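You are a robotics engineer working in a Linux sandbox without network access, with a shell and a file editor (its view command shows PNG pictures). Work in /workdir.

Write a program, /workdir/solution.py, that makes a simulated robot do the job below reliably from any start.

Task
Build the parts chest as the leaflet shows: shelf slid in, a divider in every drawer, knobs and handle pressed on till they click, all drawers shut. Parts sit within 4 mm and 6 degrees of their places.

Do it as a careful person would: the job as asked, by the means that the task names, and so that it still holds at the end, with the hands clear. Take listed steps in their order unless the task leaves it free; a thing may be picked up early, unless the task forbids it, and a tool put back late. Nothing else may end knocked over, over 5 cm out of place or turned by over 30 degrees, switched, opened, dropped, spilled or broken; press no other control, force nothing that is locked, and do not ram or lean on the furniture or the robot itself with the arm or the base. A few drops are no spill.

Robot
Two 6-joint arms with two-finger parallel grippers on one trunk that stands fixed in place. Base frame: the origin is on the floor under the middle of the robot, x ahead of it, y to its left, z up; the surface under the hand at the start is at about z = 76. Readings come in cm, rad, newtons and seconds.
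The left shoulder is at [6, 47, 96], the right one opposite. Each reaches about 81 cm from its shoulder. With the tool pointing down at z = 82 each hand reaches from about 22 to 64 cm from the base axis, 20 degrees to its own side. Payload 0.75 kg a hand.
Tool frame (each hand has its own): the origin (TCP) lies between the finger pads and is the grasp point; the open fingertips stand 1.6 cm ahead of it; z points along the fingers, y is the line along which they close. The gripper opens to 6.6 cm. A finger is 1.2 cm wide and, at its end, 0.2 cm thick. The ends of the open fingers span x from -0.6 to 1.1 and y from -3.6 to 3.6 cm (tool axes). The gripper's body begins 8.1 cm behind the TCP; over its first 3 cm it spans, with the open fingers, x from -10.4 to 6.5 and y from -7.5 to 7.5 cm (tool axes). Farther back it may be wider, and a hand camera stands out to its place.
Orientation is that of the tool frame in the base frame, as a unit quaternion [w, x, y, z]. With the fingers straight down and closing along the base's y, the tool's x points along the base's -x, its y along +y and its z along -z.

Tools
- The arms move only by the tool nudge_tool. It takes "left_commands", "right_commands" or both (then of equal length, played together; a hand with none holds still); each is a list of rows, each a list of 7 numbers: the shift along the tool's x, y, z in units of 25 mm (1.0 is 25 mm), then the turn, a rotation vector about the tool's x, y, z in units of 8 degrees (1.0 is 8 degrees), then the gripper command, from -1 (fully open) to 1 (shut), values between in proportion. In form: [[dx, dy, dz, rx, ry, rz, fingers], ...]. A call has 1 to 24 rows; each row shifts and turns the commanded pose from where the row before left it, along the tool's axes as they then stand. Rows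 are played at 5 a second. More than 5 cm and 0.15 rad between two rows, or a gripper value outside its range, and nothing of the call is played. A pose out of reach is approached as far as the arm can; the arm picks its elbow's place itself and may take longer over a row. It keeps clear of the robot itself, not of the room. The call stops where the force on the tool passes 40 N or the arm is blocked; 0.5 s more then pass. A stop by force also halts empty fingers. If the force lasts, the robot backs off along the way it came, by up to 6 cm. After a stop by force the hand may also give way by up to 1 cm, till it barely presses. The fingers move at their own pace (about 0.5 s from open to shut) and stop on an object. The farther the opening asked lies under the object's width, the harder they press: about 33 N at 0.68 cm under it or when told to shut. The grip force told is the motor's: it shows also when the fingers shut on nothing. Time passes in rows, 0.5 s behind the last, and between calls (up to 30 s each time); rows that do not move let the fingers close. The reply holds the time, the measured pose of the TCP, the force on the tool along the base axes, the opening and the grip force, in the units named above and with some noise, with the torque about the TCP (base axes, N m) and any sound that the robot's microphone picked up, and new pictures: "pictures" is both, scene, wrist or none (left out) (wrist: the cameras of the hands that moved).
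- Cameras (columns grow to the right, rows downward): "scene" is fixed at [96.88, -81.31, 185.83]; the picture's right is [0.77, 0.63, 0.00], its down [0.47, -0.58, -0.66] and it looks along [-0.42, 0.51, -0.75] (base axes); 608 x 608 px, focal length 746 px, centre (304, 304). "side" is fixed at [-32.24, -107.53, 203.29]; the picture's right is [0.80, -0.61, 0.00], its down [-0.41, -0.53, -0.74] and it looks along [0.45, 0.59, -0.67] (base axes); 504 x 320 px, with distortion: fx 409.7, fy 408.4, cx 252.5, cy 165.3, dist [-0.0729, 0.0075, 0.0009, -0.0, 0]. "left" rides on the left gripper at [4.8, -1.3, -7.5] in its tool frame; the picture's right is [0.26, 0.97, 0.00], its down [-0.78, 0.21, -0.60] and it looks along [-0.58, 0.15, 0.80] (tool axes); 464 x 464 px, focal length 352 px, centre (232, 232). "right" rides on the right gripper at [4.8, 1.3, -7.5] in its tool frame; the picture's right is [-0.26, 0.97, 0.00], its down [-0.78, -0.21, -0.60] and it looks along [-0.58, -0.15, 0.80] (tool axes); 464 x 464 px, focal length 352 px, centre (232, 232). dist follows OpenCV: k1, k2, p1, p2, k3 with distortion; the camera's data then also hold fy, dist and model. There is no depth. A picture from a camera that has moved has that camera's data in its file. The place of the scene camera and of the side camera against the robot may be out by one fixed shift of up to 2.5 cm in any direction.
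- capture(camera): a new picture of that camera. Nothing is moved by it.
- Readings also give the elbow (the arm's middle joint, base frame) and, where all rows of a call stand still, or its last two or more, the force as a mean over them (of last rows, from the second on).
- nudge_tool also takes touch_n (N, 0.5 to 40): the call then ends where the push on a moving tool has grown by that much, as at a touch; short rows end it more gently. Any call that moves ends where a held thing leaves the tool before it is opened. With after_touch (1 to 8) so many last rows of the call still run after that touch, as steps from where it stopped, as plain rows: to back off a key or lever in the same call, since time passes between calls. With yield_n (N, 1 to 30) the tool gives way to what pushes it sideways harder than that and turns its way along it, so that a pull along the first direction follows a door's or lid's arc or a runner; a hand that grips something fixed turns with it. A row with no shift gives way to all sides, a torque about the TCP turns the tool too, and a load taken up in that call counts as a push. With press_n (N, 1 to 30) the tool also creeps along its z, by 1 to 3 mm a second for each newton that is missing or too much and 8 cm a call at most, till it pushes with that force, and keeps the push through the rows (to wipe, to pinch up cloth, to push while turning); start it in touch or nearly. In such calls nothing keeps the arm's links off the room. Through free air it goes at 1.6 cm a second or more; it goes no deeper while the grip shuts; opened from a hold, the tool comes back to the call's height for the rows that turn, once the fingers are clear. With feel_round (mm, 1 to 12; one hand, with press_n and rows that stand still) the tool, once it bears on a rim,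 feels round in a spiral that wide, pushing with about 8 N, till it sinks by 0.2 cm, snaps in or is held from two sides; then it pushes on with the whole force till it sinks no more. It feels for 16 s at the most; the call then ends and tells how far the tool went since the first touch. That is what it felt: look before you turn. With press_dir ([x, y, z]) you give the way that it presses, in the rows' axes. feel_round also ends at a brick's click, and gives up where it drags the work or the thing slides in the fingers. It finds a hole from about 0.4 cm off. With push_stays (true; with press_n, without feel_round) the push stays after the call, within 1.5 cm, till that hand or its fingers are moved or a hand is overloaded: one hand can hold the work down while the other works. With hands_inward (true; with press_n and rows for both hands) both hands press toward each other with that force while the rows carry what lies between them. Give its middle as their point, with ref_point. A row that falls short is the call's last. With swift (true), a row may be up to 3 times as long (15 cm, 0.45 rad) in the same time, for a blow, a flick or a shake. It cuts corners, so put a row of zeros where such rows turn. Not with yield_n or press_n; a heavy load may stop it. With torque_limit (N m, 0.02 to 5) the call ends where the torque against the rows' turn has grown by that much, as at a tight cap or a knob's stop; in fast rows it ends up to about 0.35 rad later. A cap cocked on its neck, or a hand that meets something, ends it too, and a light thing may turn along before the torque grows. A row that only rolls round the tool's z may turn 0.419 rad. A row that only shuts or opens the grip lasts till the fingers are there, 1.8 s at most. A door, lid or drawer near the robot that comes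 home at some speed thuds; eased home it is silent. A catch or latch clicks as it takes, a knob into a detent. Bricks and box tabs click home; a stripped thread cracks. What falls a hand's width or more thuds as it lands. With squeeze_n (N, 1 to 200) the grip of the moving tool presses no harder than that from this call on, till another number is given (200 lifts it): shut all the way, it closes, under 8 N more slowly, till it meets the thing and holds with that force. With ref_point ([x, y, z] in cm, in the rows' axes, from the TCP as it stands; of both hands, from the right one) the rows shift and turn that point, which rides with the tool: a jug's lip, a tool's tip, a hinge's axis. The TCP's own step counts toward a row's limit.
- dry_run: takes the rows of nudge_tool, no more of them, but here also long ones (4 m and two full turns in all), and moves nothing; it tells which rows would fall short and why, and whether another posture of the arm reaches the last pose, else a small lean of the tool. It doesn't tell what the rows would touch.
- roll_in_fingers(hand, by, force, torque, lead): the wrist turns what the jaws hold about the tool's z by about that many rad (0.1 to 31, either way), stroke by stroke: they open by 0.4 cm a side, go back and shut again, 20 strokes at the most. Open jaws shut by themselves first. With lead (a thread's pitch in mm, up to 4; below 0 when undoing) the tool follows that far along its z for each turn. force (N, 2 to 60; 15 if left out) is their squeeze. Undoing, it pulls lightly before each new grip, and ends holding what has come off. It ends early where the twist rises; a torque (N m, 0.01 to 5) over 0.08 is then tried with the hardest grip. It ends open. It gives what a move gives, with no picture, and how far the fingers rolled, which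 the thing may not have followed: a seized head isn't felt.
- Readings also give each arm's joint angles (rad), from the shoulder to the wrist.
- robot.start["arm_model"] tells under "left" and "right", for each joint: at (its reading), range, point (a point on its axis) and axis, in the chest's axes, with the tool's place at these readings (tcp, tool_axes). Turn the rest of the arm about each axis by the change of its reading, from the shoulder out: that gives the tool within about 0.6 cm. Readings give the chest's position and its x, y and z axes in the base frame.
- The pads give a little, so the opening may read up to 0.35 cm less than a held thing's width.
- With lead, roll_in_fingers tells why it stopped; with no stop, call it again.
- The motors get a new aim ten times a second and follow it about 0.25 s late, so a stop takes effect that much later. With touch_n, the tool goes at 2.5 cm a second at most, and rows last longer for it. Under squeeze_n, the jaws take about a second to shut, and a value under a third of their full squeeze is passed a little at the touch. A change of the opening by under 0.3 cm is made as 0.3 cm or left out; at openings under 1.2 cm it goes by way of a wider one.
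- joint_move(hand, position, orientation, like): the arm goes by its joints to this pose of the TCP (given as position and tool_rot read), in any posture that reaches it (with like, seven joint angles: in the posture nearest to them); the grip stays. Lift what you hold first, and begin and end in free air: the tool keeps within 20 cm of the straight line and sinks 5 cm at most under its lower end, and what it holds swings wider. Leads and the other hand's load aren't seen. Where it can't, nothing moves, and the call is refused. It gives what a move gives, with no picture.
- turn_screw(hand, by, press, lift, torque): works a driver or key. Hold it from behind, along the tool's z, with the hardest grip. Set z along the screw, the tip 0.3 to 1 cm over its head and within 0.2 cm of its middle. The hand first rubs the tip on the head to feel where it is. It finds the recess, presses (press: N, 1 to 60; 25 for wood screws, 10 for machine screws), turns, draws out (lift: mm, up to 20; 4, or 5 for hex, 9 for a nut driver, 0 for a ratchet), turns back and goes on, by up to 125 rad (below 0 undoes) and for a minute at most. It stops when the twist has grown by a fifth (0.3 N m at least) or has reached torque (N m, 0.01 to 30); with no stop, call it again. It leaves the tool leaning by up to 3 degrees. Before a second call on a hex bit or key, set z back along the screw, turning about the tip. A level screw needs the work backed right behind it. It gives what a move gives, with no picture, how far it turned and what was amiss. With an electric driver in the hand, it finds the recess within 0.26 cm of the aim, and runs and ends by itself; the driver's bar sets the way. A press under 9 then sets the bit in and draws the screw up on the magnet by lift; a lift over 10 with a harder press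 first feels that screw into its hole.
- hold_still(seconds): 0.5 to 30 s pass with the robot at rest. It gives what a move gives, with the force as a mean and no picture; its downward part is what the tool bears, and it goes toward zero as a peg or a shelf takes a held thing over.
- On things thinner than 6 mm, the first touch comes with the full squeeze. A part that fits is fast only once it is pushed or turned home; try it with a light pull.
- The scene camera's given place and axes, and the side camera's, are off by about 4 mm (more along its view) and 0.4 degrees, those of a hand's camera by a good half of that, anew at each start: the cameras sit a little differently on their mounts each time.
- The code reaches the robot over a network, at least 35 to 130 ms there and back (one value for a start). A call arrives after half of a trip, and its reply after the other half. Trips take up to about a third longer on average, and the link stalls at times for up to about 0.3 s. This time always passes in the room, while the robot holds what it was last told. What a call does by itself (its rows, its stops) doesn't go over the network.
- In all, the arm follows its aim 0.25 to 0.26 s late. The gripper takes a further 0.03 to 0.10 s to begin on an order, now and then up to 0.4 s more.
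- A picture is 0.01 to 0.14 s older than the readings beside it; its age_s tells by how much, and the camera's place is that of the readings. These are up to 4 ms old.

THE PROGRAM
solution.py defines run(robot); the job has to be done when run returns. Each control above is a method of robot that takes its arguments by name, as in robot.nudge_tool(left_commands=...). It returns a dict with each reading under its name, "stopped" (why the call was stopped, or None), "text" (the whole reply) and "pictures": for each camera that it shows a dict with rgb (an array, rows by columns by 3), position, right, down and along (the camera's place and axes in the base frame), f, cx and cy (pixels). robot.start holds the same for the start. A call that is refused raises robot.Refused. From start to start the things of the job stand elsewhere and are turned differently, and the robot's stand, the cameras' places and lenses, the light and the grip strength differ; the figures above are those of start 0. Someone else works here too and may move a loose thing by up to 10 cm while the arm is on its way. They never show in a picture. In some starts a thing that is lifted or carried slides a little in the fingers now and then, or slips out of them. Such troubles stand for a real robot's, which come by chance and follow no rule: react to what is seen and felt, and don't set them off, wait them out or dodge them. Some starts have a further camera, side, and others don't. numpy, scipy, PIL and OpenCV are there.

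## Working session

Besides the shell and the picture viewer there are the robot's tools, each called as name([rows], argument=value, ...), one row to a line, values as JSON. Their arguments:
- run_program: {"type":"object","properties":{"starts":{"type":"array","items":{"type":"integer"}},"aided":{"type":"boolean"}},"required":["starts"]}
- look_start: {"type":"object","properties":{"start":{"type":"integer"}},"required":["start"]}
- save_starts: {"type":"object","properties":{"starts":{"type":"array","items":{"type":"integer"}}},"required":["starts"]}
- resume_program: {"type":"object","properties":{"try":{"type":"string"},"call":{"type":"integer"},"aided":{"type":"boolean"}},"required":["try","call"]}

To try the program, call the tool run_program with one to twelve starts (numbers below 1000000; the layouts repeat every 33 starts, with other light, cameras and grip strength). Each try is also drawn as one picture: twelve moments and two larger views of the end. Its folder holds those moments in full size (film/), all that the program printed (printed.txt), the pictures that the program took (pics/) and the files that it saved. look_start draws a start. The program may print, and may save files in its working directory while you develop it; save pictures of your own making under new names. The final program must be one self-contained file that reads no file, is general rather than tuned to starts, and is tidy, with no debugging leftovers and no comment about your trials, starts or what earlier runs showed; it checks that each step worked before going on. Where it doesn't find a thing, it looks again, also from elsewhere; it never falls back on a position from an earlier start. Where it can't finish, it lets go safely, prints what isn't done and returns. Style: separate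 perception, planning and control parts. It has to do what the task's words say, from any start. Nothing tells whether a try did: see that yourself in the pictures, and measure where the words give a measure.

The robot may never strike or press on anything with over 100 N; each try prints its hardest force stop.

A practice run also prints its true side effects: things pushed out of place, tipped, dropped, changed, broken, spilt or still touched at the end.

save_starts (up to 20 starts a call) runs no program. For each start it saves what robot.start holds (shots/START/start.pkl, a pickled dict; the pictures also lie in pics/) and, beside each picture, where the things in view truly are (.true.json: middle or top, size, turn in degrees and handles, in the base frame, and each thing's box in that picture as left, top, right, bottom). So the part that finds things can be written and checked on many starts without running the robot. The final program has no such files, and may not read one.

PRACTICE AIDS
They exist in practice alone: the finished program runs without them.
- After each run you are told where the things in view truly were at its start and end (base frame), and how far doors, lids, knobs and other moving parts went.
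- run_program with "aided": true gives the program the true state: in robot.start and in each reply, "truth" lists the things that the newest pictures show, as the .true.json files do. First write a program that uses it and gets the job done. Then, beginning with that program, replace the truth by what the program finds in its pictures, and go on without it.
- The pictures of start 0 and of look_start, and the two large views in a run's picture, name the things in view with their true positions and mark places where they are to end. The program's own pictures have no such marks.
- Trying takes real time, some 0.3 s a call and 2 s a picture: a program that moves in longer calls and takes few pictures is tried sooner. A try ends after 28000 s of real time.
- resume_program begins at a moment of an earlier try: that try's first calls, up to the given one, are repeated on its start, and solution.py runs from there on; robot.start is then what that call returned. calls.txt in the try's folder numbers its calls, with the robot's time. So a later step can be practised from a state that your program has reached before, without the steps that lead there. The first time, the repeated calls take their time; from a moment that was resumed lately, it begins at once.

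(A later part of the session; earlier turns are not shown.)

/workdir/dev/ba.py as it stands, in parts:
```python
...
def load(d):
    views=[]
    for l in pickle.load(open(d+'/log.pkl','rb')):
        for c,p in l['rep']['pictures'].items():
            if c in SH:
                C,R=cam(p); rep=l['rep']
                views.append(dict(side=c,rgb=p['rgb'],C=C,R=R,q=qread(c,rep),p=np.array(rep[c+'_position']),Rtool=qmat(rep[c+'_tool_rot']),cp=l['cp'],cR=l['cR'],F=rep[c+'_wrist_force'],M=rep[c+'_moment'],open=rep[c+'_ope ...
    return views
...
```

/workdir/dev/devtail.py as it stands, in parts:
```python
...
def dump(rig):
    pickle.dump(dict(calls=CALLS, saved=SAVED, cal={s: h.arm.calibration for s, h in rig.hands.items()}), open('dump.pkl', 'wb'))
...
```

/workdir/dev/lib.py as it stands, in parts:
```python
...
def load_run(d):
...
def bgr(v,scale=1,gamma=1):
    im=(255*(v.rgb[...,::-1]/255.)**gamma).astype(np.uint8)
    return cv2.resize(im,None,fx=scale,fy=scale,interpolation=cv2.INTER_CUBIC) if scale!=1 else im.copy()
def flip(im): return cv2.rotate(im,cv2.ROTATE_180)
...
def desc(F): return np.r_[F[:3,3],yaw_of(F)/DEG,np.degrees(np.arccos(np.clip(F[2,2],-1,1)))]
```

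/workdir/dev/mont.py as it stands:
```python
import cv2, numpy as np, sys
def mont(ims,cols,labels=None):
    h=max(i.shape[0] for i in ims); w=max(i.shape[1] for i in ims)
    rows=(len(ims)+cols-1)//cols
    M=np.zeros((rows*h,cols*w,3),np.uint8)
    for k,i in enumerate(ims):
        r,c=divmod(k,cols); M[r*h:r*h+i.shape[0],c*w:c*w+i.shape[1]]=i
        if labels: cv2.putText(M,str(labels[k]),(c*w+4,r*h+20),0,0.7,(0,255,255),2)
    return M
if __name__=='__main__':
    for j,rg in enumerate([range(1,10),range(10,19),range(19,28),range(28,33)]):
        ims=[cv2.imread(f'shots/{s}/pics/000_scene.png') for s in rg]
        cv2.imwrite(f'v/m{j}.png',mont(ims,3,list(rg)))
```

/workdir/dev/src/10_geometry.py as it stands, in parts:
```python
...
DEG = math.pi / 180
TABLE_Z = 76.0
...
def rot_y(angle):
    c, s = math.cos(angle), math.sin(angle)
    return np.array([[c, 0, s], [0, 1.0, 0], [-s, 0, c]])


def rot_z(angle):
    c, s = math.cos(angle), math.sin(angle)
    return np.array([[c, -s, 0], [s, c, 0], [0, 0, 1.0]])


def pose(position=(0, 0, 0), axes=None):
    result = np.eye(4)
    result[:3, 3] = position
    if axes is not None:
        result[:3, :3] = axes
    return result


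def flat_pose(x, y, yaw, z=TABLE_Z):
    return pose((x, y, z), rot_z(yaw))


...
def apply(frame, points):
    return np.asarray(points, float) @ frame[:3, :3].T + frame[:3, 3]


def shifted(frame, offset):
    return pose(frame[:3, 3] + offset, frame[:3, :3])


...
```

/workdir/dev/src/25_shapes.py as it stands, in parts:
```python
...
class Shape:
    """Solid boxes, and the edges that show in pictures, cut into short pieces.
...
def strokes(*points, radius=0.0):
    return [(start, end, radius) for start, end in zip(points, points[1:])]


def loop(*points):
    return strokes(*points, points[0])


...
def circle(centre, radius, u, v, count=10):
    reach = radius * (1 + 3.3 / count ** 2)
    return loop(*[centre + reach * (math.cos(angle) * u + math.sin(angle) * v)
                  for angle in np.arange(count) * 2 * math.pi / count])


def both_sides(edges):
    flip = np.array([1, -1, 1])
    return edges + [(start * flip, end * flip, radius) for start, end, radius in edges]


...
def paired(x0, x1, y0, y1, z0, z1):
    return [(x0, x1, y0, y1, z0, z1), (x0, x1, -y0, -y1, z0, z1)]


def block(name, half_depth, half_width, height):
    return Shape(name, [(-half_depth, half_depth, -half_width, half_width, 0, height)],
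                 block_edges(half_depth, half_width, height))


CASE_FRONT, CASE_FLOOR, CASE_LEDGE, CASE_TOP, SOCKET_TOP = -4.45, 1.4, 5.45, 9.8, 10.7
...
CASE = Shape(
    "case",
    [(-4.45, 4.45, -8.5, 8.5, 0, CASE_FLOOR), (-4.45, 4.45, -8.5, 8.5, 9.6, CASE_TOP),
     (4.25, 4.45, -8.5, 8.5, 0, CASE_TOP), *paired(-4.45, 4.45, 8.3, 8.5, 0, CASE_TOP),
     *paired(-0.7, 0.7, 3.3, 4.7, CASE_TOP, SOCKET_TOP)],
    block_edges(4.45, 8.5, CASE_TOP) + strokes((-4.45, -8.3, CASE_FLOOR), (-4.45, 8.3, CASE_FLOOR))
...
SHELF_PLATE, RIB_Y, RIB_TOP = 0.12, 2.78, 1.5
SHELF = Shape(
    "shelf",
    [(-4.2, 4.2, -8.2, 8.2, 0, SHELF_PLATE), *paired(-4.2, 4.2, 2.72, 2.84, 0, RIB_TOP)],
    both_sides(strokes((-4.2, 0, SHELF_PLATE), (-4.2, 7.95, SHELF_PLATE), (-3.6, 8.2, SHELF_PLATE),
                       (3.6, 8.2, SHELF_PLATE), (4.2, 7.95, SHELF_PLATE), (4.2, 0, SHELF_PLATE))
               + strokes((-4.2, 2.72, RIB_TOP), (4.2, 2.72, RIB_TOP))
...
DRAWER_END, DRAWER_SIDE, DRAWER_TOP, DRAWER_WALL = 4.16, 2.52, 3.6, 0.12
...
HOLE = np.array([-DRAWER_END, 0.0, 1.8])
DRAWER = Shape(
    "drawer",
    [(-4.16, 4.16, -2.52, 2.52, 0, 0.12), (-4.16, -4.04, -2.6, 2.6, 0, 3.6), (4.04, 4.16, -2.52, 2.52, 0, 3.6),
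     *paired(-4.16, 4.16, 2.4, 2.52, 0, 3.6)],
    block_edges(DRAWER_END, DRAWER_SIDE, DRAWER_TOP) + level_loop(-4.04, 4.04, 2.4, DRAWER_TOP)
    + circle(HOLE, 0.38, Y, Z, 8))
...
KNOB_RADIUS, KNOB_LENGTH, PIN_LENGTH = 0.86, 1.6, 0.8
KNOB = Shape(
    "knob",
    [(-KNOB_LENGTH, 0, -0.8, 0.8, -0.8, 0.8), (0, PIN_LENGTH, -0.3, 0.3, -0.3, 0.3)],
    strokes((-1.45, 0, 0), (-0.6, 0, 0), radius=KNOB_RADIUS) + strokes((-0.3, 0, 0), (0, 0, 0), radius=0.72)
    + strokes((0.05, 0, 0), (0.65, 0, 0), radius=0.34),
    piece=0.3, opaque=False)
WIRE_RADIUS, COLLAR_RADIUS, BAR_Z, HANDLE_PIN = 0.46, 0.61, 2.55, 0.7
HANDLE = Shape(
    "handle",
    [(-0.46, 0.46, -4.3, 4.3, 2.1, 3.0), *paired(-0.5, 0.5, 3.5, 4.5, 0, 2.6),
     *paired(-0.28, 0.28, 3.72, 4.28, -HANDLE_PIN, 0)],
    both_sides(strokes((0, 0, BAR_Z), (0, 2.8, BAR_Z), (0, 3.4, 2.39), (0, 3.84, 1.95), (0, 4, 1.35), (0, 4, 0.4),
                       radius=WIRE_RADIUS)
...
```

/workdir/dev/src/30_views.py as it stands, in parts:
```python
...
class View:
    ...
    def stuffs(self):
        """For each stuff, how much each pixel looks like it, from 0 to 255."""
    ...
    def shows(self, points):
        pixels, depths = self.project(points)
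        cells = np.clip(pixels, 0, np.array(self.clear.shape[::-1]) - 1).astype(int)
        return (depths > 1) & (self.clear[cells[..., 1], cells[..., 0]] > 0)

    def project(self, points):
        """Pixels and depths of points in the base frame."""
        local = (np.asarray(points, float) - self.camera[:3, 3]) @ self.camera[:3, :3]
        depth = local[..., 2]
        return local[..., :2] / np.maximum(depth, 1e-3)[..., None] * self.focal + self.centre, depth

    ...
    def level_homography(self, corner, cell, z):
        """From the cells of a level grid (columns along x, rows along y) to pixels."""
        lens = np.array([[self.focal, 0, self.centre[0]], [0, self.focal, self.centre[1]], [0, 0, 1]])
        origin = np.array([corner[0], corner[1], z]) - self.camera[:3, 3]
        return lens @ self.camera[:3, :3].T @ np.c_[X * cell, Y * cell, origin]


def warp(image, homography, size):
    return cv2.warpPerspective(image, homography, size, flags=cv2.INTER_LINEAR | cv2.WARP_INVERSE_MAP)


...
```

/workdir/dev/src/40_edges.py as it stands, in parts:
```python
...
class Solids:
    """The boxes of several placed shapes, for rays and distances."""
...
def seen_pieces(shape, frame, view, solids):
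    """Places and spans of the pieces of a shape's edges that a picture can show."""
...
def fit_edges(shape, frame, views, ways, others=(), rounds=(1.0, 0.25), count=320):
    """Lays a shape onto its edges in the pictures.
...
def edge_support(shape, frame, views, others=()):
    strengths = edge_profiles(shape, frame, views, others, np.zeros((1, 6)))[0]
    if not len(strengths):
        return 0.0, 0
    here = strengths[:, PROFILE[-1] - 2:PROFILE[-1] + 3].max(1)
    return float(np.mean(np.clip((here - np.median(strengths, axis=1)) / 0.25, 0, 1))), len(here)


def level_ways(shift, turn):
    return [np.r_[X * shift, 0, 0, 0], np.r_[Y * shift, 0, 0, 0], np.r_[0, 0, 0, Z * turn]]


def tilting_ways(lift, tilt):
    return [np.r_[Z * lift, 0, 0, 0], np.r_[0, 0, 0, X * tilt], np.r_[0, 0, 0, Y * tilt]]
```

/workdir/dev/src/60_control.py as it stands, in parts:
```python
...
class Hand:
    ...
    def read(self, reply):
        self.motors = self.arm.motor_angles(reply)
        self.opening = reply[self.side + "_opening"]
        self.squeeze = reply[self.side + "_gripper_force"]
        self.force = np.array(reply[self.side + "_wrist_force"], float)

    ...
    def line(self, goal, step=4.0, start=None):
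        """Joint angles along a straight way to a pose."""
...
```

View /workdir/v/a.png

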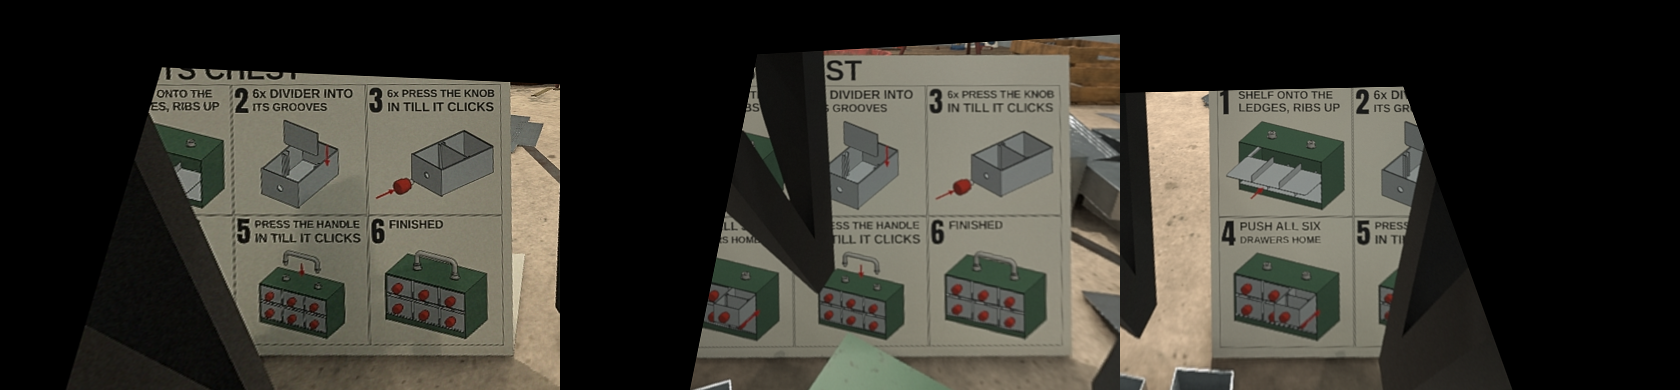

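```bash
cd /workdir/dev; cat >> src/25_shapes.py <<'E'

CASE_MOUTH = Shape(
    "mouth", [(0, 0, 0, 0, 0, 0)],
    strokes((-4.45, -8.3, CASE_FLOOR), (-4.45, 8.3, CASE_FLOOR))
    + both_sides(strokes((-4.2, RIB_Y, CASE_FLOOR), (3.0, RIB_Y, CASE_FLOOR))
                 + strokes((-4.3, 8.3, CASE_FLOOR), (3.0, 8.3, CASE_FLOOR))), opaque=False)
DRAWER_HOLE = Shape("hole", [(0, 0, 0, 0, 0, 0)], circle(HOLE, 0.38, Y, Z, 8), opaque=False)

RACK = block("rack", 2.4, 10.0, 1.9)
LONG_STRIP = block("long strip", 2.0, 11.75, 1.2)
SHORT_STRIP = block("short strip", 2.0, 5.5, 1.2)
REST = Shape("rest", [*paired(-4.0, 4.0, 4.3, 5.8, 0, 1.6), (-1.2, 1.2, -4.3, 4.3, 0, 0.8)],
             both_sides(loop((-4, 4.3, 1.6), (4, 4.3, 1.6), (4, 5.8, 1.6), (-4, 5.8, 1.6))))
LEAFLET_LEAN = 22 * DEG
LEAFLET = Shape("leaflet", [(0, 8, -21, 21, -1, 30.6)],
                loop((0, -21, 0.4), (0, 21, 0.4), (0, 21, 30.6), (0, -21, 30.6)), piece=2.5, opaque=False)
E
cat > src/45_finding.py <<'E'
# ---------------------------------------------------------------------------
# Perception: finding things by their colour in charts of the bench
# ---------------------------------------------------------------------------

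WHOLE_BENCH = np.array([(30.0, -76.0), (86.0, 68.0)])


class Chart:
    """Several views laid over each other on a level grid; columns run along x and rows along y."""

    def __init__(self, views, area=WHOLE_BENCH, cell=0.35):
        self.views, self.corner, self.cell = views, np.array(area[0], float), cell
        self.size = tuple(int(count) for count in (area[1] - self.corner) / cell)
        self.places = self.corner + cell * np.stack(np.meshgrid(*map(np.arange, self.size)), -1)
        self.open = np.ones(self.size[::-1], bool)

    def share(self, stuff, height, prior=0.0):
        """How far the views agree that each cell at a height shows a stuff, and the weight of those views."""
        total, weight = np.zeros(self.open.shape, np.float32), np.zeros(self.open.shape, np.float32)
        for view in self.views:
            homography = view.level_homography(self.corner, self.cell, TABLE_Z + height)
            columns, rows = (np.arange(count, dtype=np.float32) for count in self.size)
            depth = (homography[2, 0] * columns + homography[2, 2]).astype(np.float32) \
                + (homography[2, 1] * rows).astype(np.float32)[:, None]
            usable = view.clear if stuff == "green" else view.clear & (view.stuffs["green"] < 128)
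            layers = warp(cv2.merge([view.stuffs[stuff] * usable, usable * 255]), homography, self.size)
            sharpness = np.where(depth > 1, 30 / np.maximum(depth, 18), 0) ** 3 / 255
            total += sharpness * layers[..., 0]
            weight += sharpness * layers[..., 1]
        return (total + 0.15 * prior) / (weight + 0.15) * self.open, weight

    def covered(self, outline):
        cells = np.round((np.asarray(outline)[:, :2] - self.corner) / self.cell * 16).astype(np.int32)
        return cv2.fillConvexPoly(np.zeros(self.open.shape, np.uint8), cv2.convexHull(cells), 1, shift=4) > 0

    def stencil(self, rectangles, yaw, radius):
        image = np.zeros((2 * radius + 1,) * 2, np.uint8)
        for x0, x1, y0, y1 in rectangles:
            corners = np.array([(x0, y0), (x1, y0), (x1, y1), (x0, y1)]) @ rot_z(yaw)[:2, :2].T
            cv2.fillConvexPoly(image, np.round((corners / self.cell + radius) * 16).astype(np.int32), 255, shift=4)
        return image.astype(np.float32)

    def matches(self, share, inside, around, yaws, apart, most, least=0.3, against=None):
        """The best poses and scores of a pattern that has the stuff inside and none around it.

        With against, what counts around it is how little of that other share there is.
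        """
        radius = int(np.max(np.hypot(*np.abs(np.array(around)).reshape(-1, 2, 2).max(2).T)) / self.cell) + 2
        best, turned = np.full(share.shape, -1, np.float32), np.zeros(share.shape)
        for yaw in yaws:
            core = self.stencil(inside, yaw, radius)
            rim = np.maximum(self.stencil(around, yaw, radius) - cv2.dilate(core, None), 0)
            score = cv2.filter2D(share, -1, core / core.sum() - rim / rim.sum(), borderType=cv2.BORDER_CONSTANT)
            turned[score > best] = yaw
            best = np.maximum(best, score)
        found = []
        while len(found) < most and best.max() > least:
            cell = np.unravel_index(best.argmax(), best.shape)
            found.append((flat_pose(*self.places[cell], turned[cell]), float(best[cell])))
            best[np.linalg.norm(self.places - self.places[cell], axis=2) < apart] = -1
        return found

    def slabs(self, share, shape, most, least=0.3, rim=1.2, step=7.5):
        """Poses and scores of patches with a shape's outline."""
        x, y = shape.high[:2] - self.cell / 2
        return self.matches(share, [(-x, x, -y, y)], [(-x - rim, x + rim, -y - rim, y + rim)],
                            np.arange(-90, 90, step) * DEG, 1.8 * min(x, y), most, least)


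def around(frame, reach):
    return frame[:2, 3] + np.array([[-reach], [reach]])


def turned(frame, angle=math.pi):
    return frame @ pose(axes=rot_z(angle))


def nearest_views(views, frame, count):
    """The views that show a place, the closest first."""
    showing = [view for view in views if view.shows(frame[:3, 3] + Z)]
    return sorted(showing, key=lambda view: np.linalg.norm(view.camera[:3, 3] - frame[:3, 3]))[:count]


def facing(shape, feature, frame, views, others):
    """The frame or its opposite, whichever has the feature of the front where the pictures show it."""
    def evidence(candidate):
        support, count = edge_support(feature, candidate, views, [(shape, candidate), *others])
        return (support - 0.4) * count
    return max((frame, turned(frame)), key=evidence)


def find_leaflet(chart):
    share = 1 - chart.share("bench", 0.3, prior=0.3)[0] ** 0.5
    found = chart.matches(share, [(0, 7, -20.5, 20.5)], [(-4, 7, -25, 25)], np.arange(-30, 31, 3) * DEG, 30, 1)
    if not found:
        return None
    frame = found[0][0] @ pose(axes=rot_y(LEAFLET_LEAN))
    return fit_edges(LEAFLET, frame, chart.views, level_ways(0.7, 1.5 * DEG))[0]


def find_case(chart, others):
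    share = chart.share("green", CASE_TOP, prior=0.6)[0] ** 3
    for frame, _ in chart.slabs(share, CASE, 1):
        views = nearest_views(chart.views, shifted(frame, Z * 7), 8)
        frame = fit_edges(CASE, frame, views, level_ways(0.5, 3 * DEG) + tilting_ways(0.05, 0)[:1], others)[0]
        return facing(CASE, CASE_MOUTH, frame, views, others)
    return None


def find_drawers(chart, others, most):
    found = []
    for frame, _ in chart.slabs(chart.share("steel", DRAWER_TOP)[0] ** 1.5, DRAWER, most + 3, rim=0.9):
        views = nearest_views(chart.views, frame, 4)
        frame, support, _ = fit_edges(DRAWER, frame, views, level_ways(0.3, 4 * DEG), others)
        if support > 0.45:
            found.append((support, facing(DRAWER, DRAWER_HOLE, frame, views, others)))
    return [frame for _, frame in sorted(found, key=lambda entry: -entry[0])[:most]]


def find_shelf(chart, others):
    """The shelf may lie on the bench, on its rest or half on it, and either way up."""
    best = (0.0, None)
    for flat, _ in chart.slabs(chart.share("steel", 1.4)[0], SHELF, 1):
        views = nearest_views(chart.views, flat, 4)
        ways = level_ways(0.4, 3 * DEG) + tilting_ways(0.5, 6 * DEG)
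        for guess in (pose(Z * 0.4), pose(Z * 1.6), pose(Z * 1.6, rot_y(math.pi)), pose(Z * 3.0, rot_y(math.pi))):
            frame, support, _ = fit_edges(SHELF, flat @ guess, views, ways, others, (1.0, 0.5, 0.2))
            best = max(best, (support, frame), key=lambda entry: entry[0])
    return best[1]


def find_handle(chart):
    """The handle lies on its side."""
    bars = [(-0.35, 0.35, -3.4, 3.4), (0.3, 2.8, 3.65, 4.35), (0.3, 2.8, -4.35, -3.65)]
    for flat, _ in chart.matches(chart.share("steel", 0.6)[0], bars, [(-1.5, 4.2, -5.4, 5.4)],
                                 np.arange(0, 360, 7.5) * DEG, 5, 1, least=0.15):
        frame = flat @ pose((BAR_Z, 0, 0.55), rot_y(-math.pi / 2))
        ways = level_ways(0.25, 4 * DEG) + tilting_ways(0.15, 3 * DEG)
        return fit_edges(HANDLE, frame, nearest_views(chart.views, frame, 4), ways)[0]
    return None


def find_knobs(chart, most):
    share = chart.share("red", KNOB_RADIUS)[0]
    found = chart.matches(share, [(-0.5, 0.5, -0.5, 0.5)], [(-2.2, 2.2, -2.2, 2.2)], [0.0], 1.6, most, least=0.4)
    return [aim_knob(nearest_views(chart.views, flat, 4), flat) for flat, _ in found]


def aim_knob(views, near):
    """The pose of a knob that lies on its side: the red middle, and the way its steel pin points."""
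    chart = Chart(views, around(near, 2.6), 0.1)
    red, steel = chart.share("red", KNOB_RADIUS)[0], chart.share("steel", KNOB_RADIUS)[0]
    weights = red ** 4 * (np.linalg.norm(chart.places - near[:2, 3], axis=2) < 1.6) + 1e-9
    middle = np.tensordot(weights, chart.places, 2) / weights.sum()
    offsets = chart.places - middle
    pin = steel ** 2 * (np.abs(np.linalg.norm(offsets, axis=2) - 1.3) < 0.3)
    bearings = np.arctan2(offsets[..., 1], offsets[..., 0])
    yaw = max(np.arange(0, 360, 4) * DEG, key=lambda angle: np.sum(pin * np.exp(12 * np.cos(bearings - angle))))
    return flat_pose(*middle, yaw, TABLE_Z + KNOB_RADIUS) @ pose(X * KNOB_LENGTH / 2)


def find_woodwork(chart):
    """The rack, the two strips and the shelf's rest, as far as they show."""
    found = []
    share = chart.share("wood", 1.3, prior=0.2)[0]
    share[chart.places[..., 1] > 30] = 0
    for shape in (LONG_STRIP, RACK, SHORT_STRIP, REST):
        if shape is REST:
            rails = [(-3.8, 3.8, 4.4, 5.7), (-3.8, 3.8, -5.7, -4.4), (-1, 1, -4.4, 4.4)]
            best = chart.matches(share, rails, [(-5, 5, -7, 7)], np.arange(-90, 90, 7.5) * DEG, 9, 1, 0.15)
        else:
            best = chart.slabs(share, shape, 1, step=4)
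        for frame, _ in best:
            if shape is not REST:
                frame = fit_edges(shape, frame, nearest_views(chart.views, frame, 4), level_ways(0.3, 2 * DEG))[0]
            share[chart.covered(footprint(shape, frame, 0.6))] = 0
            found.append((shape, frame))
    return found


def footprint(shape, frame, margin=0.0):
    bounds = zip(shape.low - margin, shape.high + margin)
    return apply(frame, list(itertools.product(*bounds)))[:, :2]


def find_everything(views):
    chart = Chart(views)
    things = []

    def add(shape, frames, margin=0.6):
        for frame in frames:
            if frame is not None:
                things.append((shape, frame))
                chart.open &= ~chart.covered(footprint(shape, frame, margin))

    leaflet = find_leaflet(chart)
    if leaflet is not None:
        things.append((LEAFLET, leaflet))
        chart.open &= ~chart.covered(apply(leaflet, [(x, y, 0) for x in (3, 40) for y in (-24, 24)]))
    add(CASE, [find_case(chart, [])])
    tall = [entry for entry in things if entry[0] is CASE]
    things += find_woodwork(chart)
    things += [(KNOB, frame) for frame in find_knobs(chart, 6)]
    add(SHELF, [find_shelf(chart, tall)])
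    add(DRAWER, find_drawers(chart, tall, 6), 1.0)
    add(HANDLE, [find_handle(chart)])
    return things
E
cat > t_find.py <<'E'
from lib import *
def mosaic(V,things,cell=.2,corner=(33,-66),size=(250,590)):
    tot=0;wt=1e-6
    g=np.stack(np.meshgrid(corner[0]+cell*np.arange(size[0]),corner[1]+cell*np.arange(size[1])),-1)
    best=np.full(size[::-1],1e9);M=np.zeros(size[::-1]+(3,),np.uint8)
    for v in V:
        H=v.level_homography(corner,cell,TABLE_Z+1.2)
        im=warp(v.rgb,H,size); m=warp(v.clear*255,H,size)>250
        d=np.linalg.norm(g-v.camera[:2,3],axis=2)/(v.camera[2,3]-76)
        m&=(((g-v.camera[:2,3])@v.camera[:2,2]+(76-v.camera[2,3])*v.camera[2,2])>0)&(d<best)
        M[m]=im[m]; best[m]=d[m]
    M=np.ascontiguousarray(M.transpose(1,0,2)[::-1,::-1,::-1])
    P=lambda p:(int(size[1]-1-(p[1]-corner[1])/cell),int(size[0]-1-(p[0]-corner[0])/cell))
    for sh,F in things:
        col={'drawer':(0,255,255),'case':(0,255,255),'knob':(255,255,0),'shelf':(255,0,255) if F[2,2]>0 else (0,0,255)}.get(sh.name,(0,255,0))
        for c,h in zip(sh.centres,sh.halves):
            if sh is LEAFLET: cv2.line(M,P(apply(F,(0,-21,0))),P(apply(F,(0,21,0))),col); continue
            pts=np.array([P(p) for p in apply(F,c+h*np.array(list(itertools.product((-1,1),repeat=3))))])
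            cv2.polylines(M,[cv2.convexHull(pts)],True,col,1)
        if sh in (DRAWER,CASE): cv2.circle(M,P(apply(F,(-4.3,0,0))),4,(0,0,255),-1)
    return M
if __name__=='__main__':
    ims=[];lab=[]
    for d in sys.argv[1:]:
        D,arms,V=load_run('/workdir/runs/'+d); V=V['tour']; t0=time.process_time()
        T=find_everything(V); from collections import Counter
        print(d,round(time.process_time()-t0,1),dict(Counter(s.name for s,_ in T)),[desc(F).round(1) for s,F in T if s is SHELF])
        pickle.dump([(s.name,F) for s,F in T],open('/workdir/runs/'+d+'/things.pkl','wb'))
        ims.append(mosaic(V,T)); lab.append(d[9:])
    cv2.imwrite('../v/a.png',mont(ims,3,lab))
E
python3 t_find.py 008_start{0..11} | tr -d "'" | cut -c1-200
```

```text
008_start0 2.0 {leaflet: 1, case: 1, long strip: 1, rack: 1, short strip: 1, rest: 1, knob: 6, shelf: 1, drawer: 6, handle: 1} [array([ 71.7, -25.7,  76.9, -10.4,  10.1])]
008_start1 1.9 {leaflet: 1, case: 1, long strip: 1, rack: 1, short strip: 1, rest: 1, knob: 6, shelf: 1, drawer: 6, handle: 1} [array([ 62.4, -43.1,  77.6,  -2.7,   1.3])]
008_start2 1.9 {leaflet: 1, case: 1, long strip: 1, rack: 1, short strip: 1, rest: 1, knob: 6, shelf: 1, drawer: 6, handle: 1} [array([ 69.8, -34.3,  77.3, -63.8,   7.9])]
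008_start3 1.9 {leaflet: 1, case: 1, long strip: 1, rack: 1, short strip: 1, rest: 1, knob: 6, shelf: 1, drawer: 6, handle: 1} [array([ 63.1, -25.8,  77.5,  -1. ,   1.7])]
008_start4 1.9 {leaflet: 1, case: 1, long strip: 1, rack: 1, short strip: 1, rest: 1, knob: 6, shelf: 1, drawer: 6, handle: 1} [array([ 69. , -23.9,  77.1,   2. ,   8.3])]
008_start5 1.9 {leaflet: 1, case: 1, long strip: 1, rack: 1, short strip: 1, rest: 1, knob: 6, shelf: 1, drawer: 6, handle: 1} [array([ 68.7, -32.5,  77.1, -31.9,   6.9])]
008_start6 1.9 {leaflet: 1, case: 1, long strip: 1, rack: 1, short strip: 1, rest: 1, knob: 6, shelf: 1, drawer: 6, handle: 1} [array([ 61.9, -48.3,  77.1,  -1. ,   8.4])]
008_start7 1.8 {leaflet: 1, case: 1, long strip: 1, rack: 1, short strip: 1, rest: 1, knob: 6, shelf: 1, drawer: 6, handle: 1} [array([  54.3,  -55.8,   76.3, -109. ,  179.3])]
008_start8 1.9 {leaflet: 1, case: 1, long strip: 1, rack: 1, short strip: 1, rest: 1, knob: 6, shelf: 1, drawer: 6, handle: 1} [array([ 67. , -23.4,  77.2, 109.1, 172.7])]
008_start9 1.9 {leaflet: 1, case: 1, long strip: 1, rack: 1, short strip: 1, rest: 1, knob: 6, shelf: 1, drawer: 6, handle: 1} [array([ 61.7, -43.5,  77.5,   2.7,   1.6])]
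008_start10 2.0 {leaflet: 1, case: 1, long strip: 1, rack: 1, short strip: 1, rest: 1, knob: 6, shelf: 1, drawer: 6, handle: 1} [array([  64.1,  -33.8,   77.6, -160.2,  170.4])]
008_start11 1.9 {leaflet: 1, case: 1, long strip: 1, rack: 1, short strip: 1, rest: 1, knob: 6, shelf: 1, drawer: 6, handle: 1} [array([  67.2,  -37.5,   77.9, -160.8,  178.4])]
```

View /workdir/v/a.png

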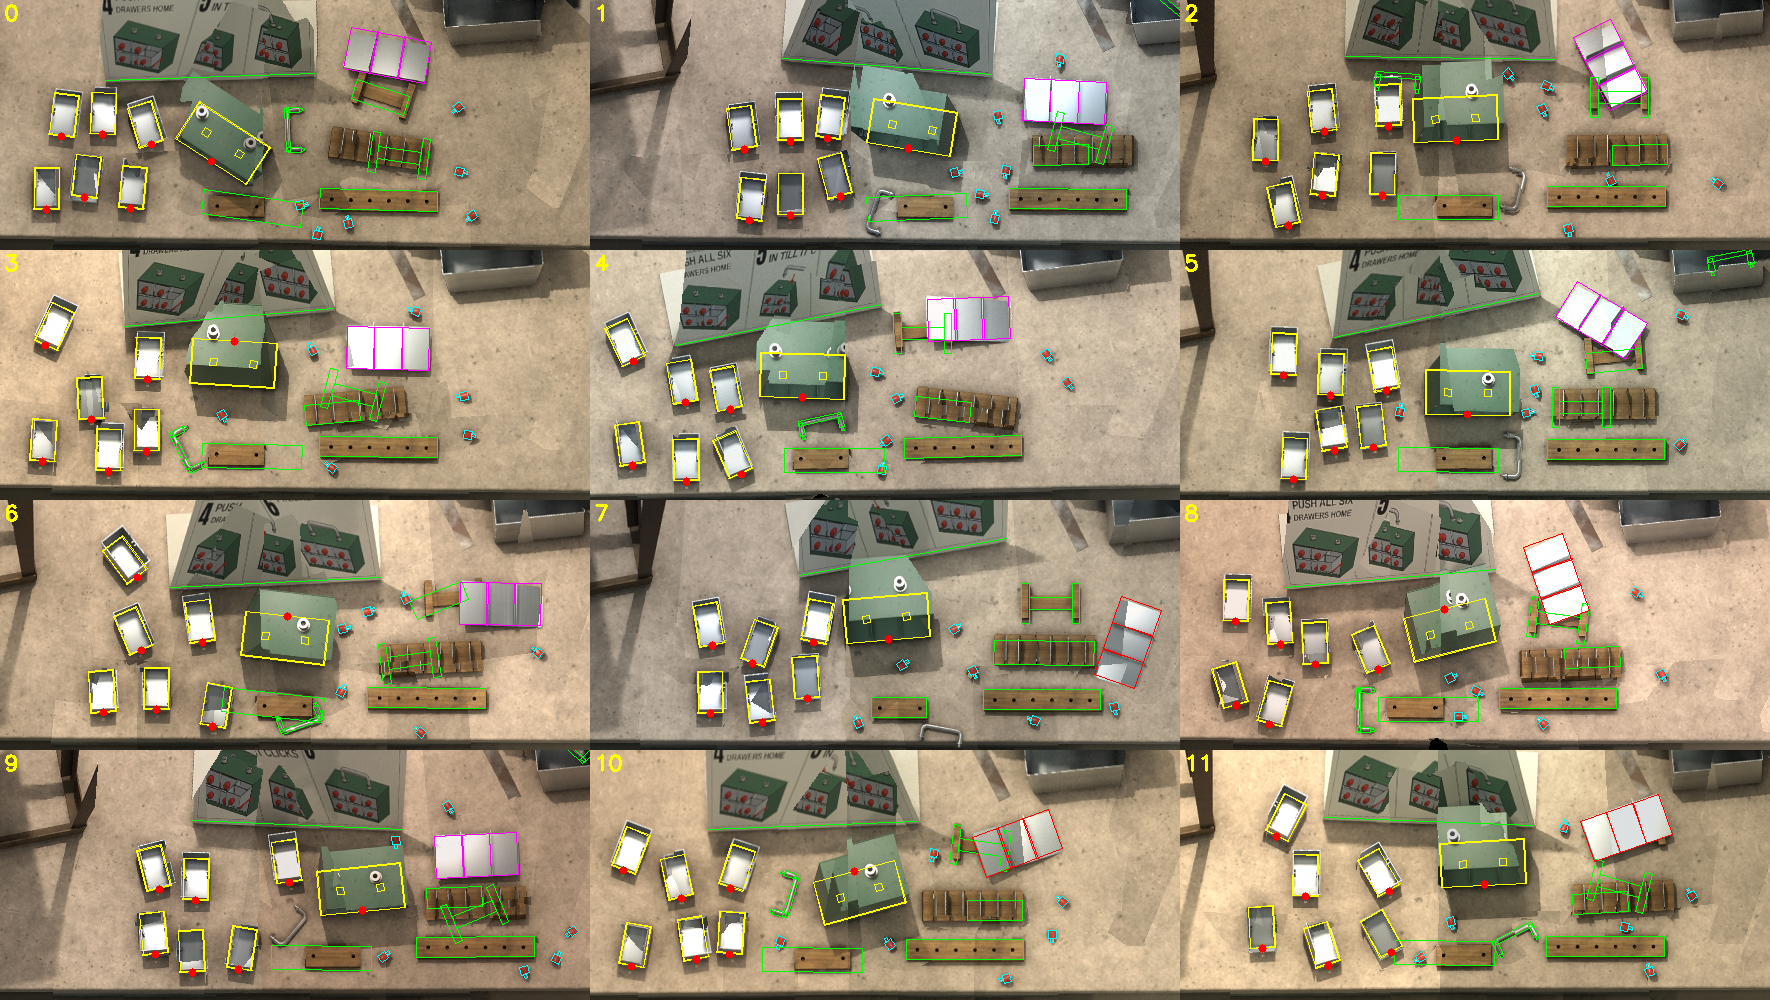

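```bash
cd /workdir/dev; cat >> lib.py <<'E'
def crop(v,p,half=8,size=280,placed=(),gamma=.9,others=()):
    """crop around 3D point p, about +-half cm"""
    c,d=v.project(np.array(p,float)); r=half*v.focal/d; k=size/(2*r)
    M=np.array([[k,0,size/2-k*c[0]],[0,k,size/2-k*c[1]]])
    im=cv2.warpAffine(bgr(v,1,gamma),M,(size,size),flags=cv2.INTER_CUBIC)
    for sh,F in placed:
        P,S=seen_pieces(sh,F,v,Solids([(sh,F)]*sh.opaque+list(others)))
        for a,b in zip(v.project(P-S*.25)[0],v.project(P+S*.25)[0]):
            cv2.line(im,tuple(((a*k+M[:,2])*16).astype(int).tolist()),tuple(((b*k+M[:,2])*16).astype(int).tolist()),(0,255,255),1,cv2.LINE_AA,4)
    return flip(im)
SHAPES={s.name:s for s in list(globals().values()) if isinstance(s,Shape)}
def things_of(d): return [(SHAPES[n],F) for n,F in pickle.load(open(d+'/things.pkl','rb'))]
E
cat > t.py <<'E'
from lib import *
ims=[]
for s in (1,3,7,8,10,11):
    d=f'/workdir/runs/008_start{s}'; D,arms,V=load_run(d); V=V['tour']
    F=[F for sh,F in things_of(d) if sh is SHELF][0]
    ims+=[crop(v,F[:3,3],10) for v in nearest_views(V,F,3)]
cv2.imwrite('../v/a.png',mont(ims,6))
E
python3 t.py
```

```text
(no output)
```

View /workdir/v/a.png

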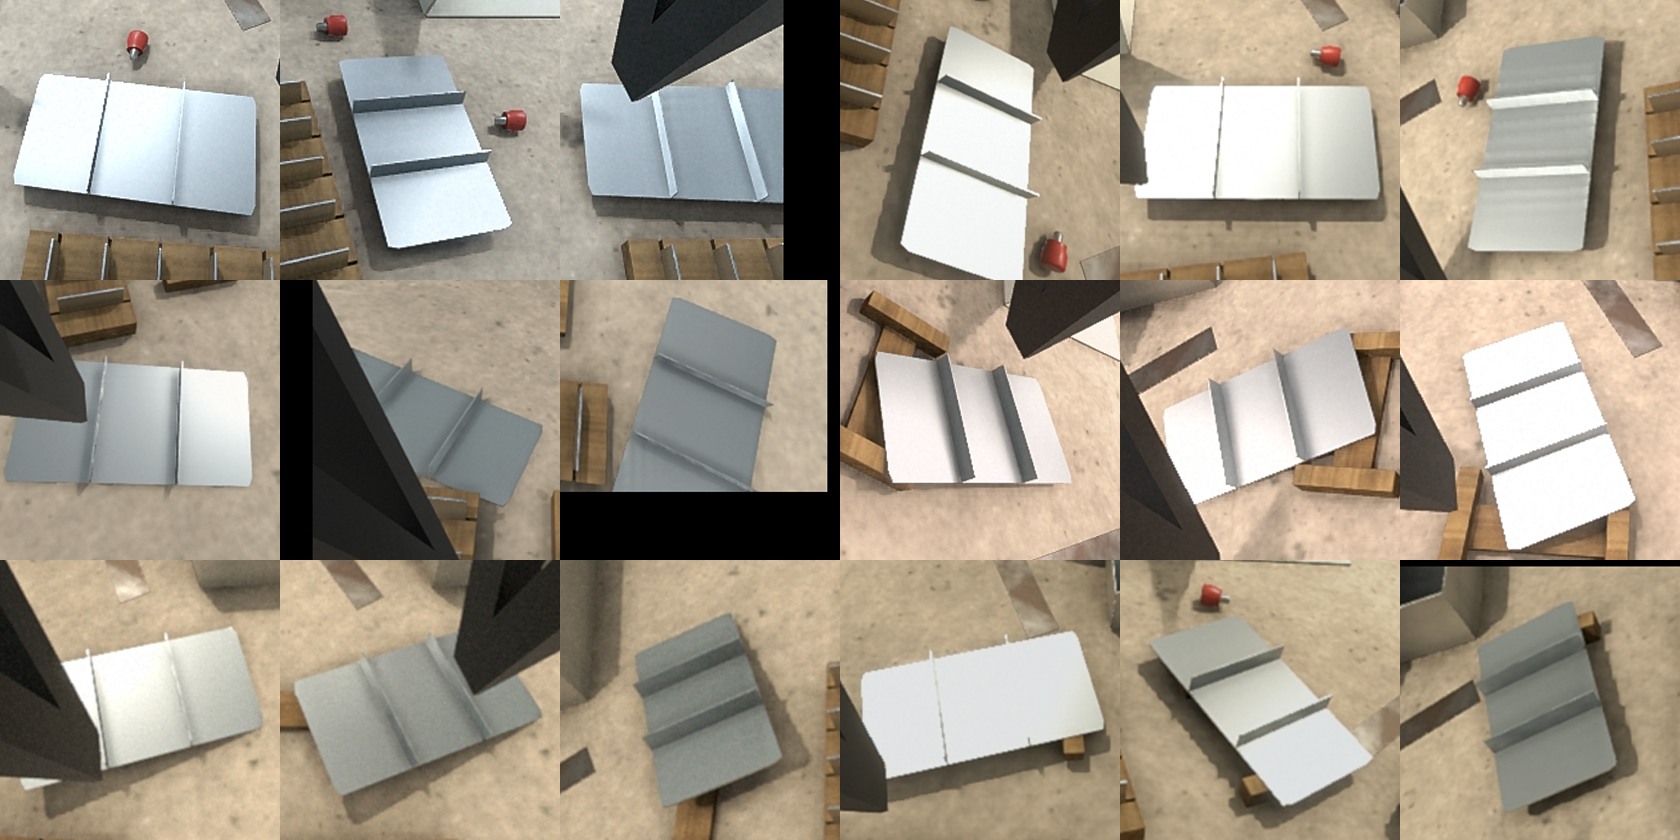

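```bash
cd /workdir/dev
python3 - <<'E'
s=open('src/45_finding.py').read()
a=s.index('def find_shelf'); b=s.index('def find_knobs')
s=s[:a]+'''def find_shelf(chart, others):
    """The shelf may lie on the bench, on its rest or half on it."""
    fits = []
    for flat, _ in chart.slabs(chart.share("steel", 1.2)[0], SHELF, 1):
        views = nearest_views(chart.views, flat, 4)
        ways = level_ways(0.4, 3 * DEG) + tilting_ways(0.5, 6 * DEG)
        fits += [fit_edges(SHELF, shifted(flat, Z * height), views, ways, others, (1.0, 0.5, 0.2))
                 for height in (0.3, 1.0, 1.7)]
    return best_fit(fits, 0.4)


def best_fit(fits, least):
    fits = [(support - 2 / count, frame) for frame, support, count in fits if support > least]
    return max(fits, key=lambda entry: entry[0])[1] if fits else None


def find_handle(chart, others):
    """The handle lies on its side, in the open."""
    share = np.sqrt(chart.share("steel", 0.6)[0])
    share = np.maximum(share - cv2.morphologyEx(share, cv2.MORPH_OPEN, np.ones((int(2.2 / chart.cell),) * 2)), 0)
    bars = [(-0.2, 0.2, -3.2, 3.2), (0.5, 2.6, 3.8, 4.2), (0.5, 2.6, -4.2, -3.8)]
    ways = level_ways(0.25, 4 * DEG) + tilting_ways(0.15, 3 * DEG)
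    fits = []
    for flat, score in chart.matches(share, bars, [(-1.5, 4.2, -5.4, 5.4)], np.arange(0, 360, 7.5) * DEG, 3, 4, 0.15):
        frame = flat @ pose((BAR_Z, 0, 0.55), rot_y(-math.pi / 2))
        frame, support, count = fit_edges(HANDLE, frame, nearest_views(chart.views, frame, 4), ways, others)
        fits.append((frame, support * (0.5 + score), count))
    return best_fit(fits, 0.35)


'''+s[b:]
a=s.index('def find_woodwork'); b=s.index('def footprint')
s=s[:a]+'''def find_woodwork(chart):
    """The two strips, the rack and the shelf's rest, as far as they show."""
    found = []
    share = np.sqrt(chart.share("wood", 1.3, prior=0.1)[0])
    share[chart.places[..., 1] > 30] = 0
    for shape in (LONG_STRIP, RACK, SHORT_STRIP):
        filled = cv2.morphologyEx(share, cv2.MORPH_CLOSE, np.ones((4, 4))) if shape is RACK else share
        for frame, _ in chart.slabs(filled, shape, 1, step=4):
            frame = fit_edges(shape, frame, nearest_views(chart.views, frame, 4), level_ways(0.3, 2 * DEG))[0]
            share[chart.covered(footprint(shape, frame, 1.2))] = 0
            found.append((shape, frame))
    rails = [(-3.8, 3.8, 4.4, 5.7), (-3.8, 3.8, -5.7, -4.4), (-1, 1, -4.4, 4.4)]
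    rests = chart.matches(share, rails, [(-5, 5, -7, 7)], np.arange(-90, 90, 5) * DEG, 9, 1, 0.25)
    return found + [(REST, frame) for frame, _ in rests]


'''+s[b:]
s=s.replace("[find_handle(chart)]","[find_handle(chart, tall)]")
s=s.replace('''apart, most, least=0.3, against=None):
        """The best poses and scores of a pattern that has the stuff inside and none around it.

        With against, what counts around it is how little of that other share there is.
        """''','''apart, most, least=0.3):
        """The best poses and scores of a pattern that has the stuff inside and none around it."""''')
open('src/45_finding.py','w').write(s)
E
python3 t_find.py 008_start{0..11} | tr -d "'" | sed 's/leaflet: 1, case: 1, long strip: 1, rack: 1, short strip: 1,//' | cut -c1-200
```

```text
008_start0 1.9 { rest: 1, knob: 6, shelf: 1, drawer: 6, handle: 1} [array([ 71.7, -25.7,  76.9, -10.4,  10.1])]
008_start1 1.9 { rest: 1, knob: 6, shelf: 1, drawer: 6, handle: 1} [array([ 62.4, -43.1,  77.6,  -2.6,   1.2])]
008_start2 1.8 { rest: 1, knob: 6, shelf: 1, drawer: 6, handle: 1} [array([ 69.8, -34.3,  77.3, -63.7,   7.9])]
008_start3 1.9 { rest: 1, knob: 6, shelf: 1, drawer: 6, handle: 1} [array([ 63.1, -25.8,  77.5,  -1.1,   1.6])]
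008_start4 1.8 { rest: 1, knob: 6, shelf: 1, drawer: 6, handle: 1} [array([ 69. , -23.9,  77.1,   2. ,   8.2])]
008_start5 1.9 { rest: 1, knob: 6, shelf: 1, drawer: 6, handle: 1} [array([ 68.7, -32.5,  77.1, -31.8,   6.9])]
008_start6 1.8 { rest: 1, knob: 6, shelf: 1, drawer: 6, handle: 1} [array([ 61.9, -48.3,  77.1,  -1. ,   8.4])]
008_start7 1.8 { rest: 1, knob: 6, shelf: 1, drawer: 6, handle: 1} [array([ 54.3, -55.8,  76. ,  71.2,   1. ])]
008_start8 1.7 { rest: 1, knob: 6, shelf: 1, drawer: 6, handle: 1} [array([ 67. , -23.5,  76.9, -70.9,   7.3])]
008_start9 1.7 { rest: 1, knob: 6, shelf: 1, drawer: 6, handle: 1} [array([ 61.7, -43.5,  77.5,   2.7,   1.5])]
008_start10 1.8 { rest: 1, knob: 6, shelf: 1, drawer: 6, handle: 1} [array([ 64.2, -33.7,  77.3,  19.9,   9.2])]
008_start11 1.8 { rest: 1, knob: 6, shelf: 1, drawer: 6, handle: 1} [array([ 67.2, -37.5,  77.6,  19.1,   1.3])]
```

View /workdir/v/a.png

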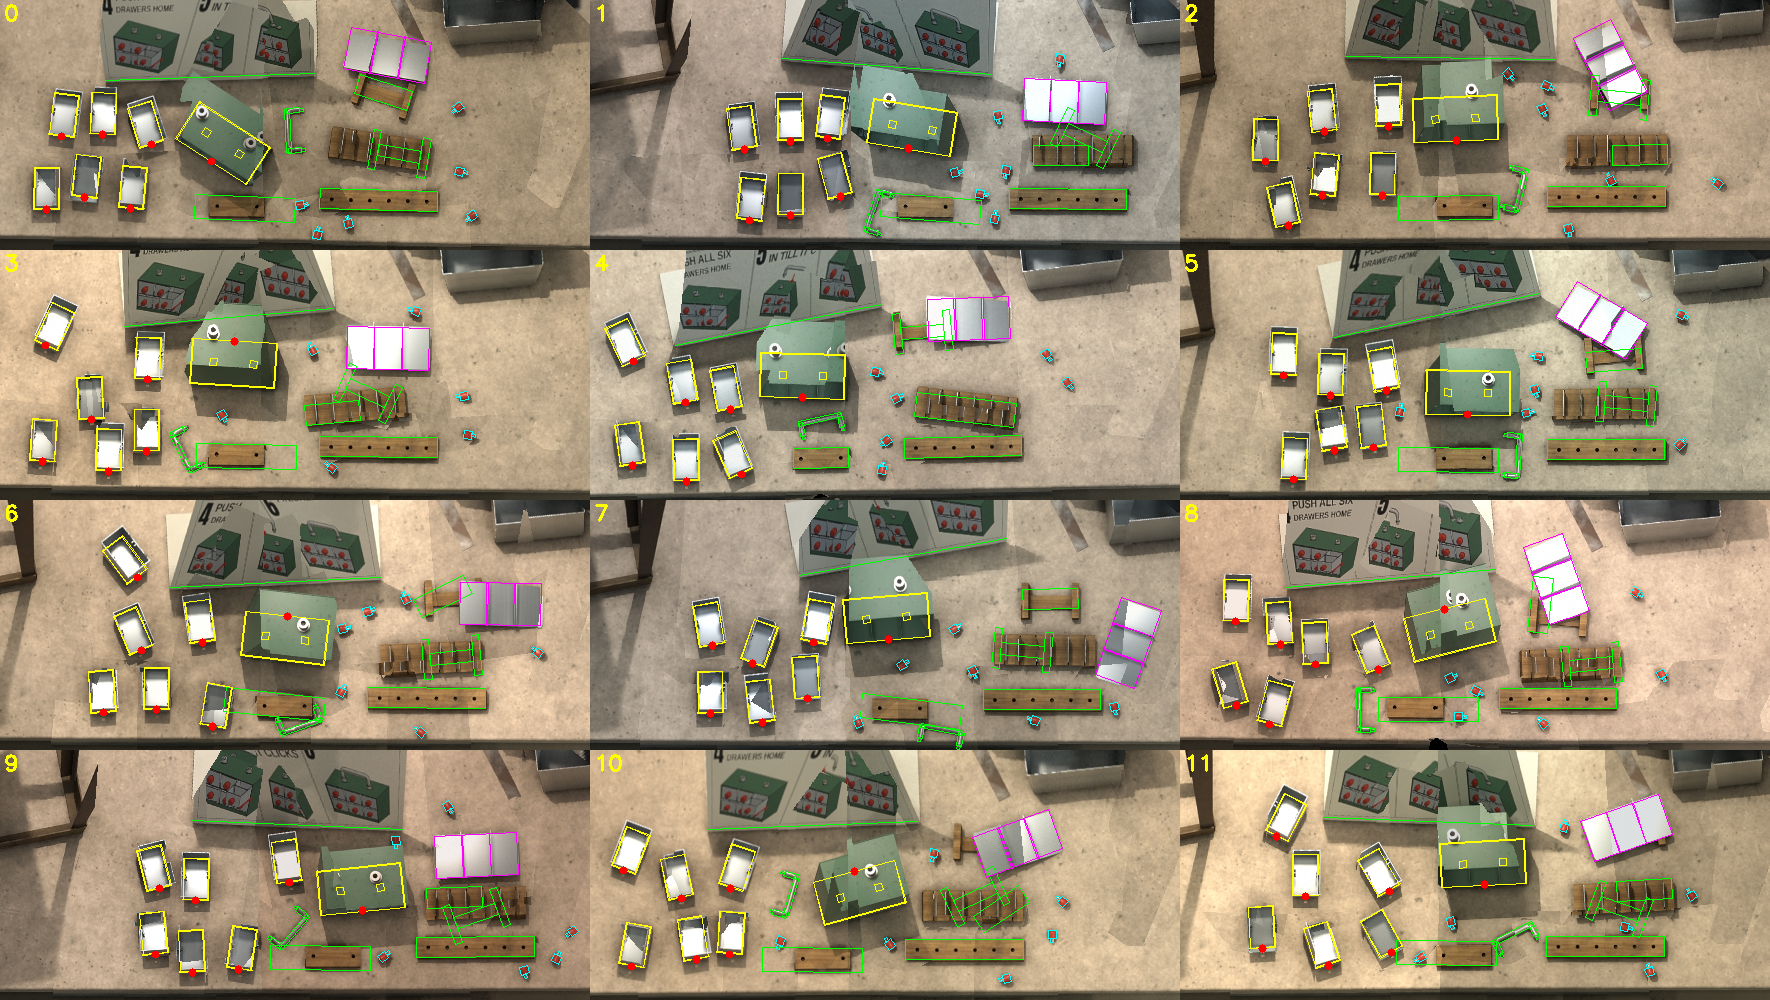

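```bash
cd /workdir/dev; cat > t.py <<'E'
from lib import *
ims=[]
for s in (0,4,8):
    d=f'/workdir/runs/008_start{s}'; D,arms,V=load_run(d); V=V['tour']
    c=Chart(V,np.array([(36,-48),(72,16)]),.2)
    for st,h in (('wood',1.3),('wood',1.9),('steel',4.0)):
        ims.append((c.share(st,h,0.1)[0].T[::-1,::-1]*255).astype(np.uint8)[...,None].repeat(3,2))
    T=things_of(d); print([(sh.name,desc(F).round(0)[[0,1,3]]) for sh,F in T if sh in (RACK,LONG_STRIP,SHORT_STRIP)])
cv2.imwrite('../v/a.png',mont(ims,3))
E
python3 t.py
```

```text
[('long strip', array([ 43., -24.,  -1.])), ('rack', array([41.,  3., -2.])), ('short strip', array([ 64., -25., -18.]))]
[('long strip', array([ 43., -23.,   1.])), ('rack', array([ 51., -23.,  -6.])), ('short strip', array([41.,  6.,  1.]))]
[('long strip', array([ 43., -24.,  -0.])), ('rack', array([41.,  2., -0.])), ('short strip', array([ 62., -20., -96.]))]
```

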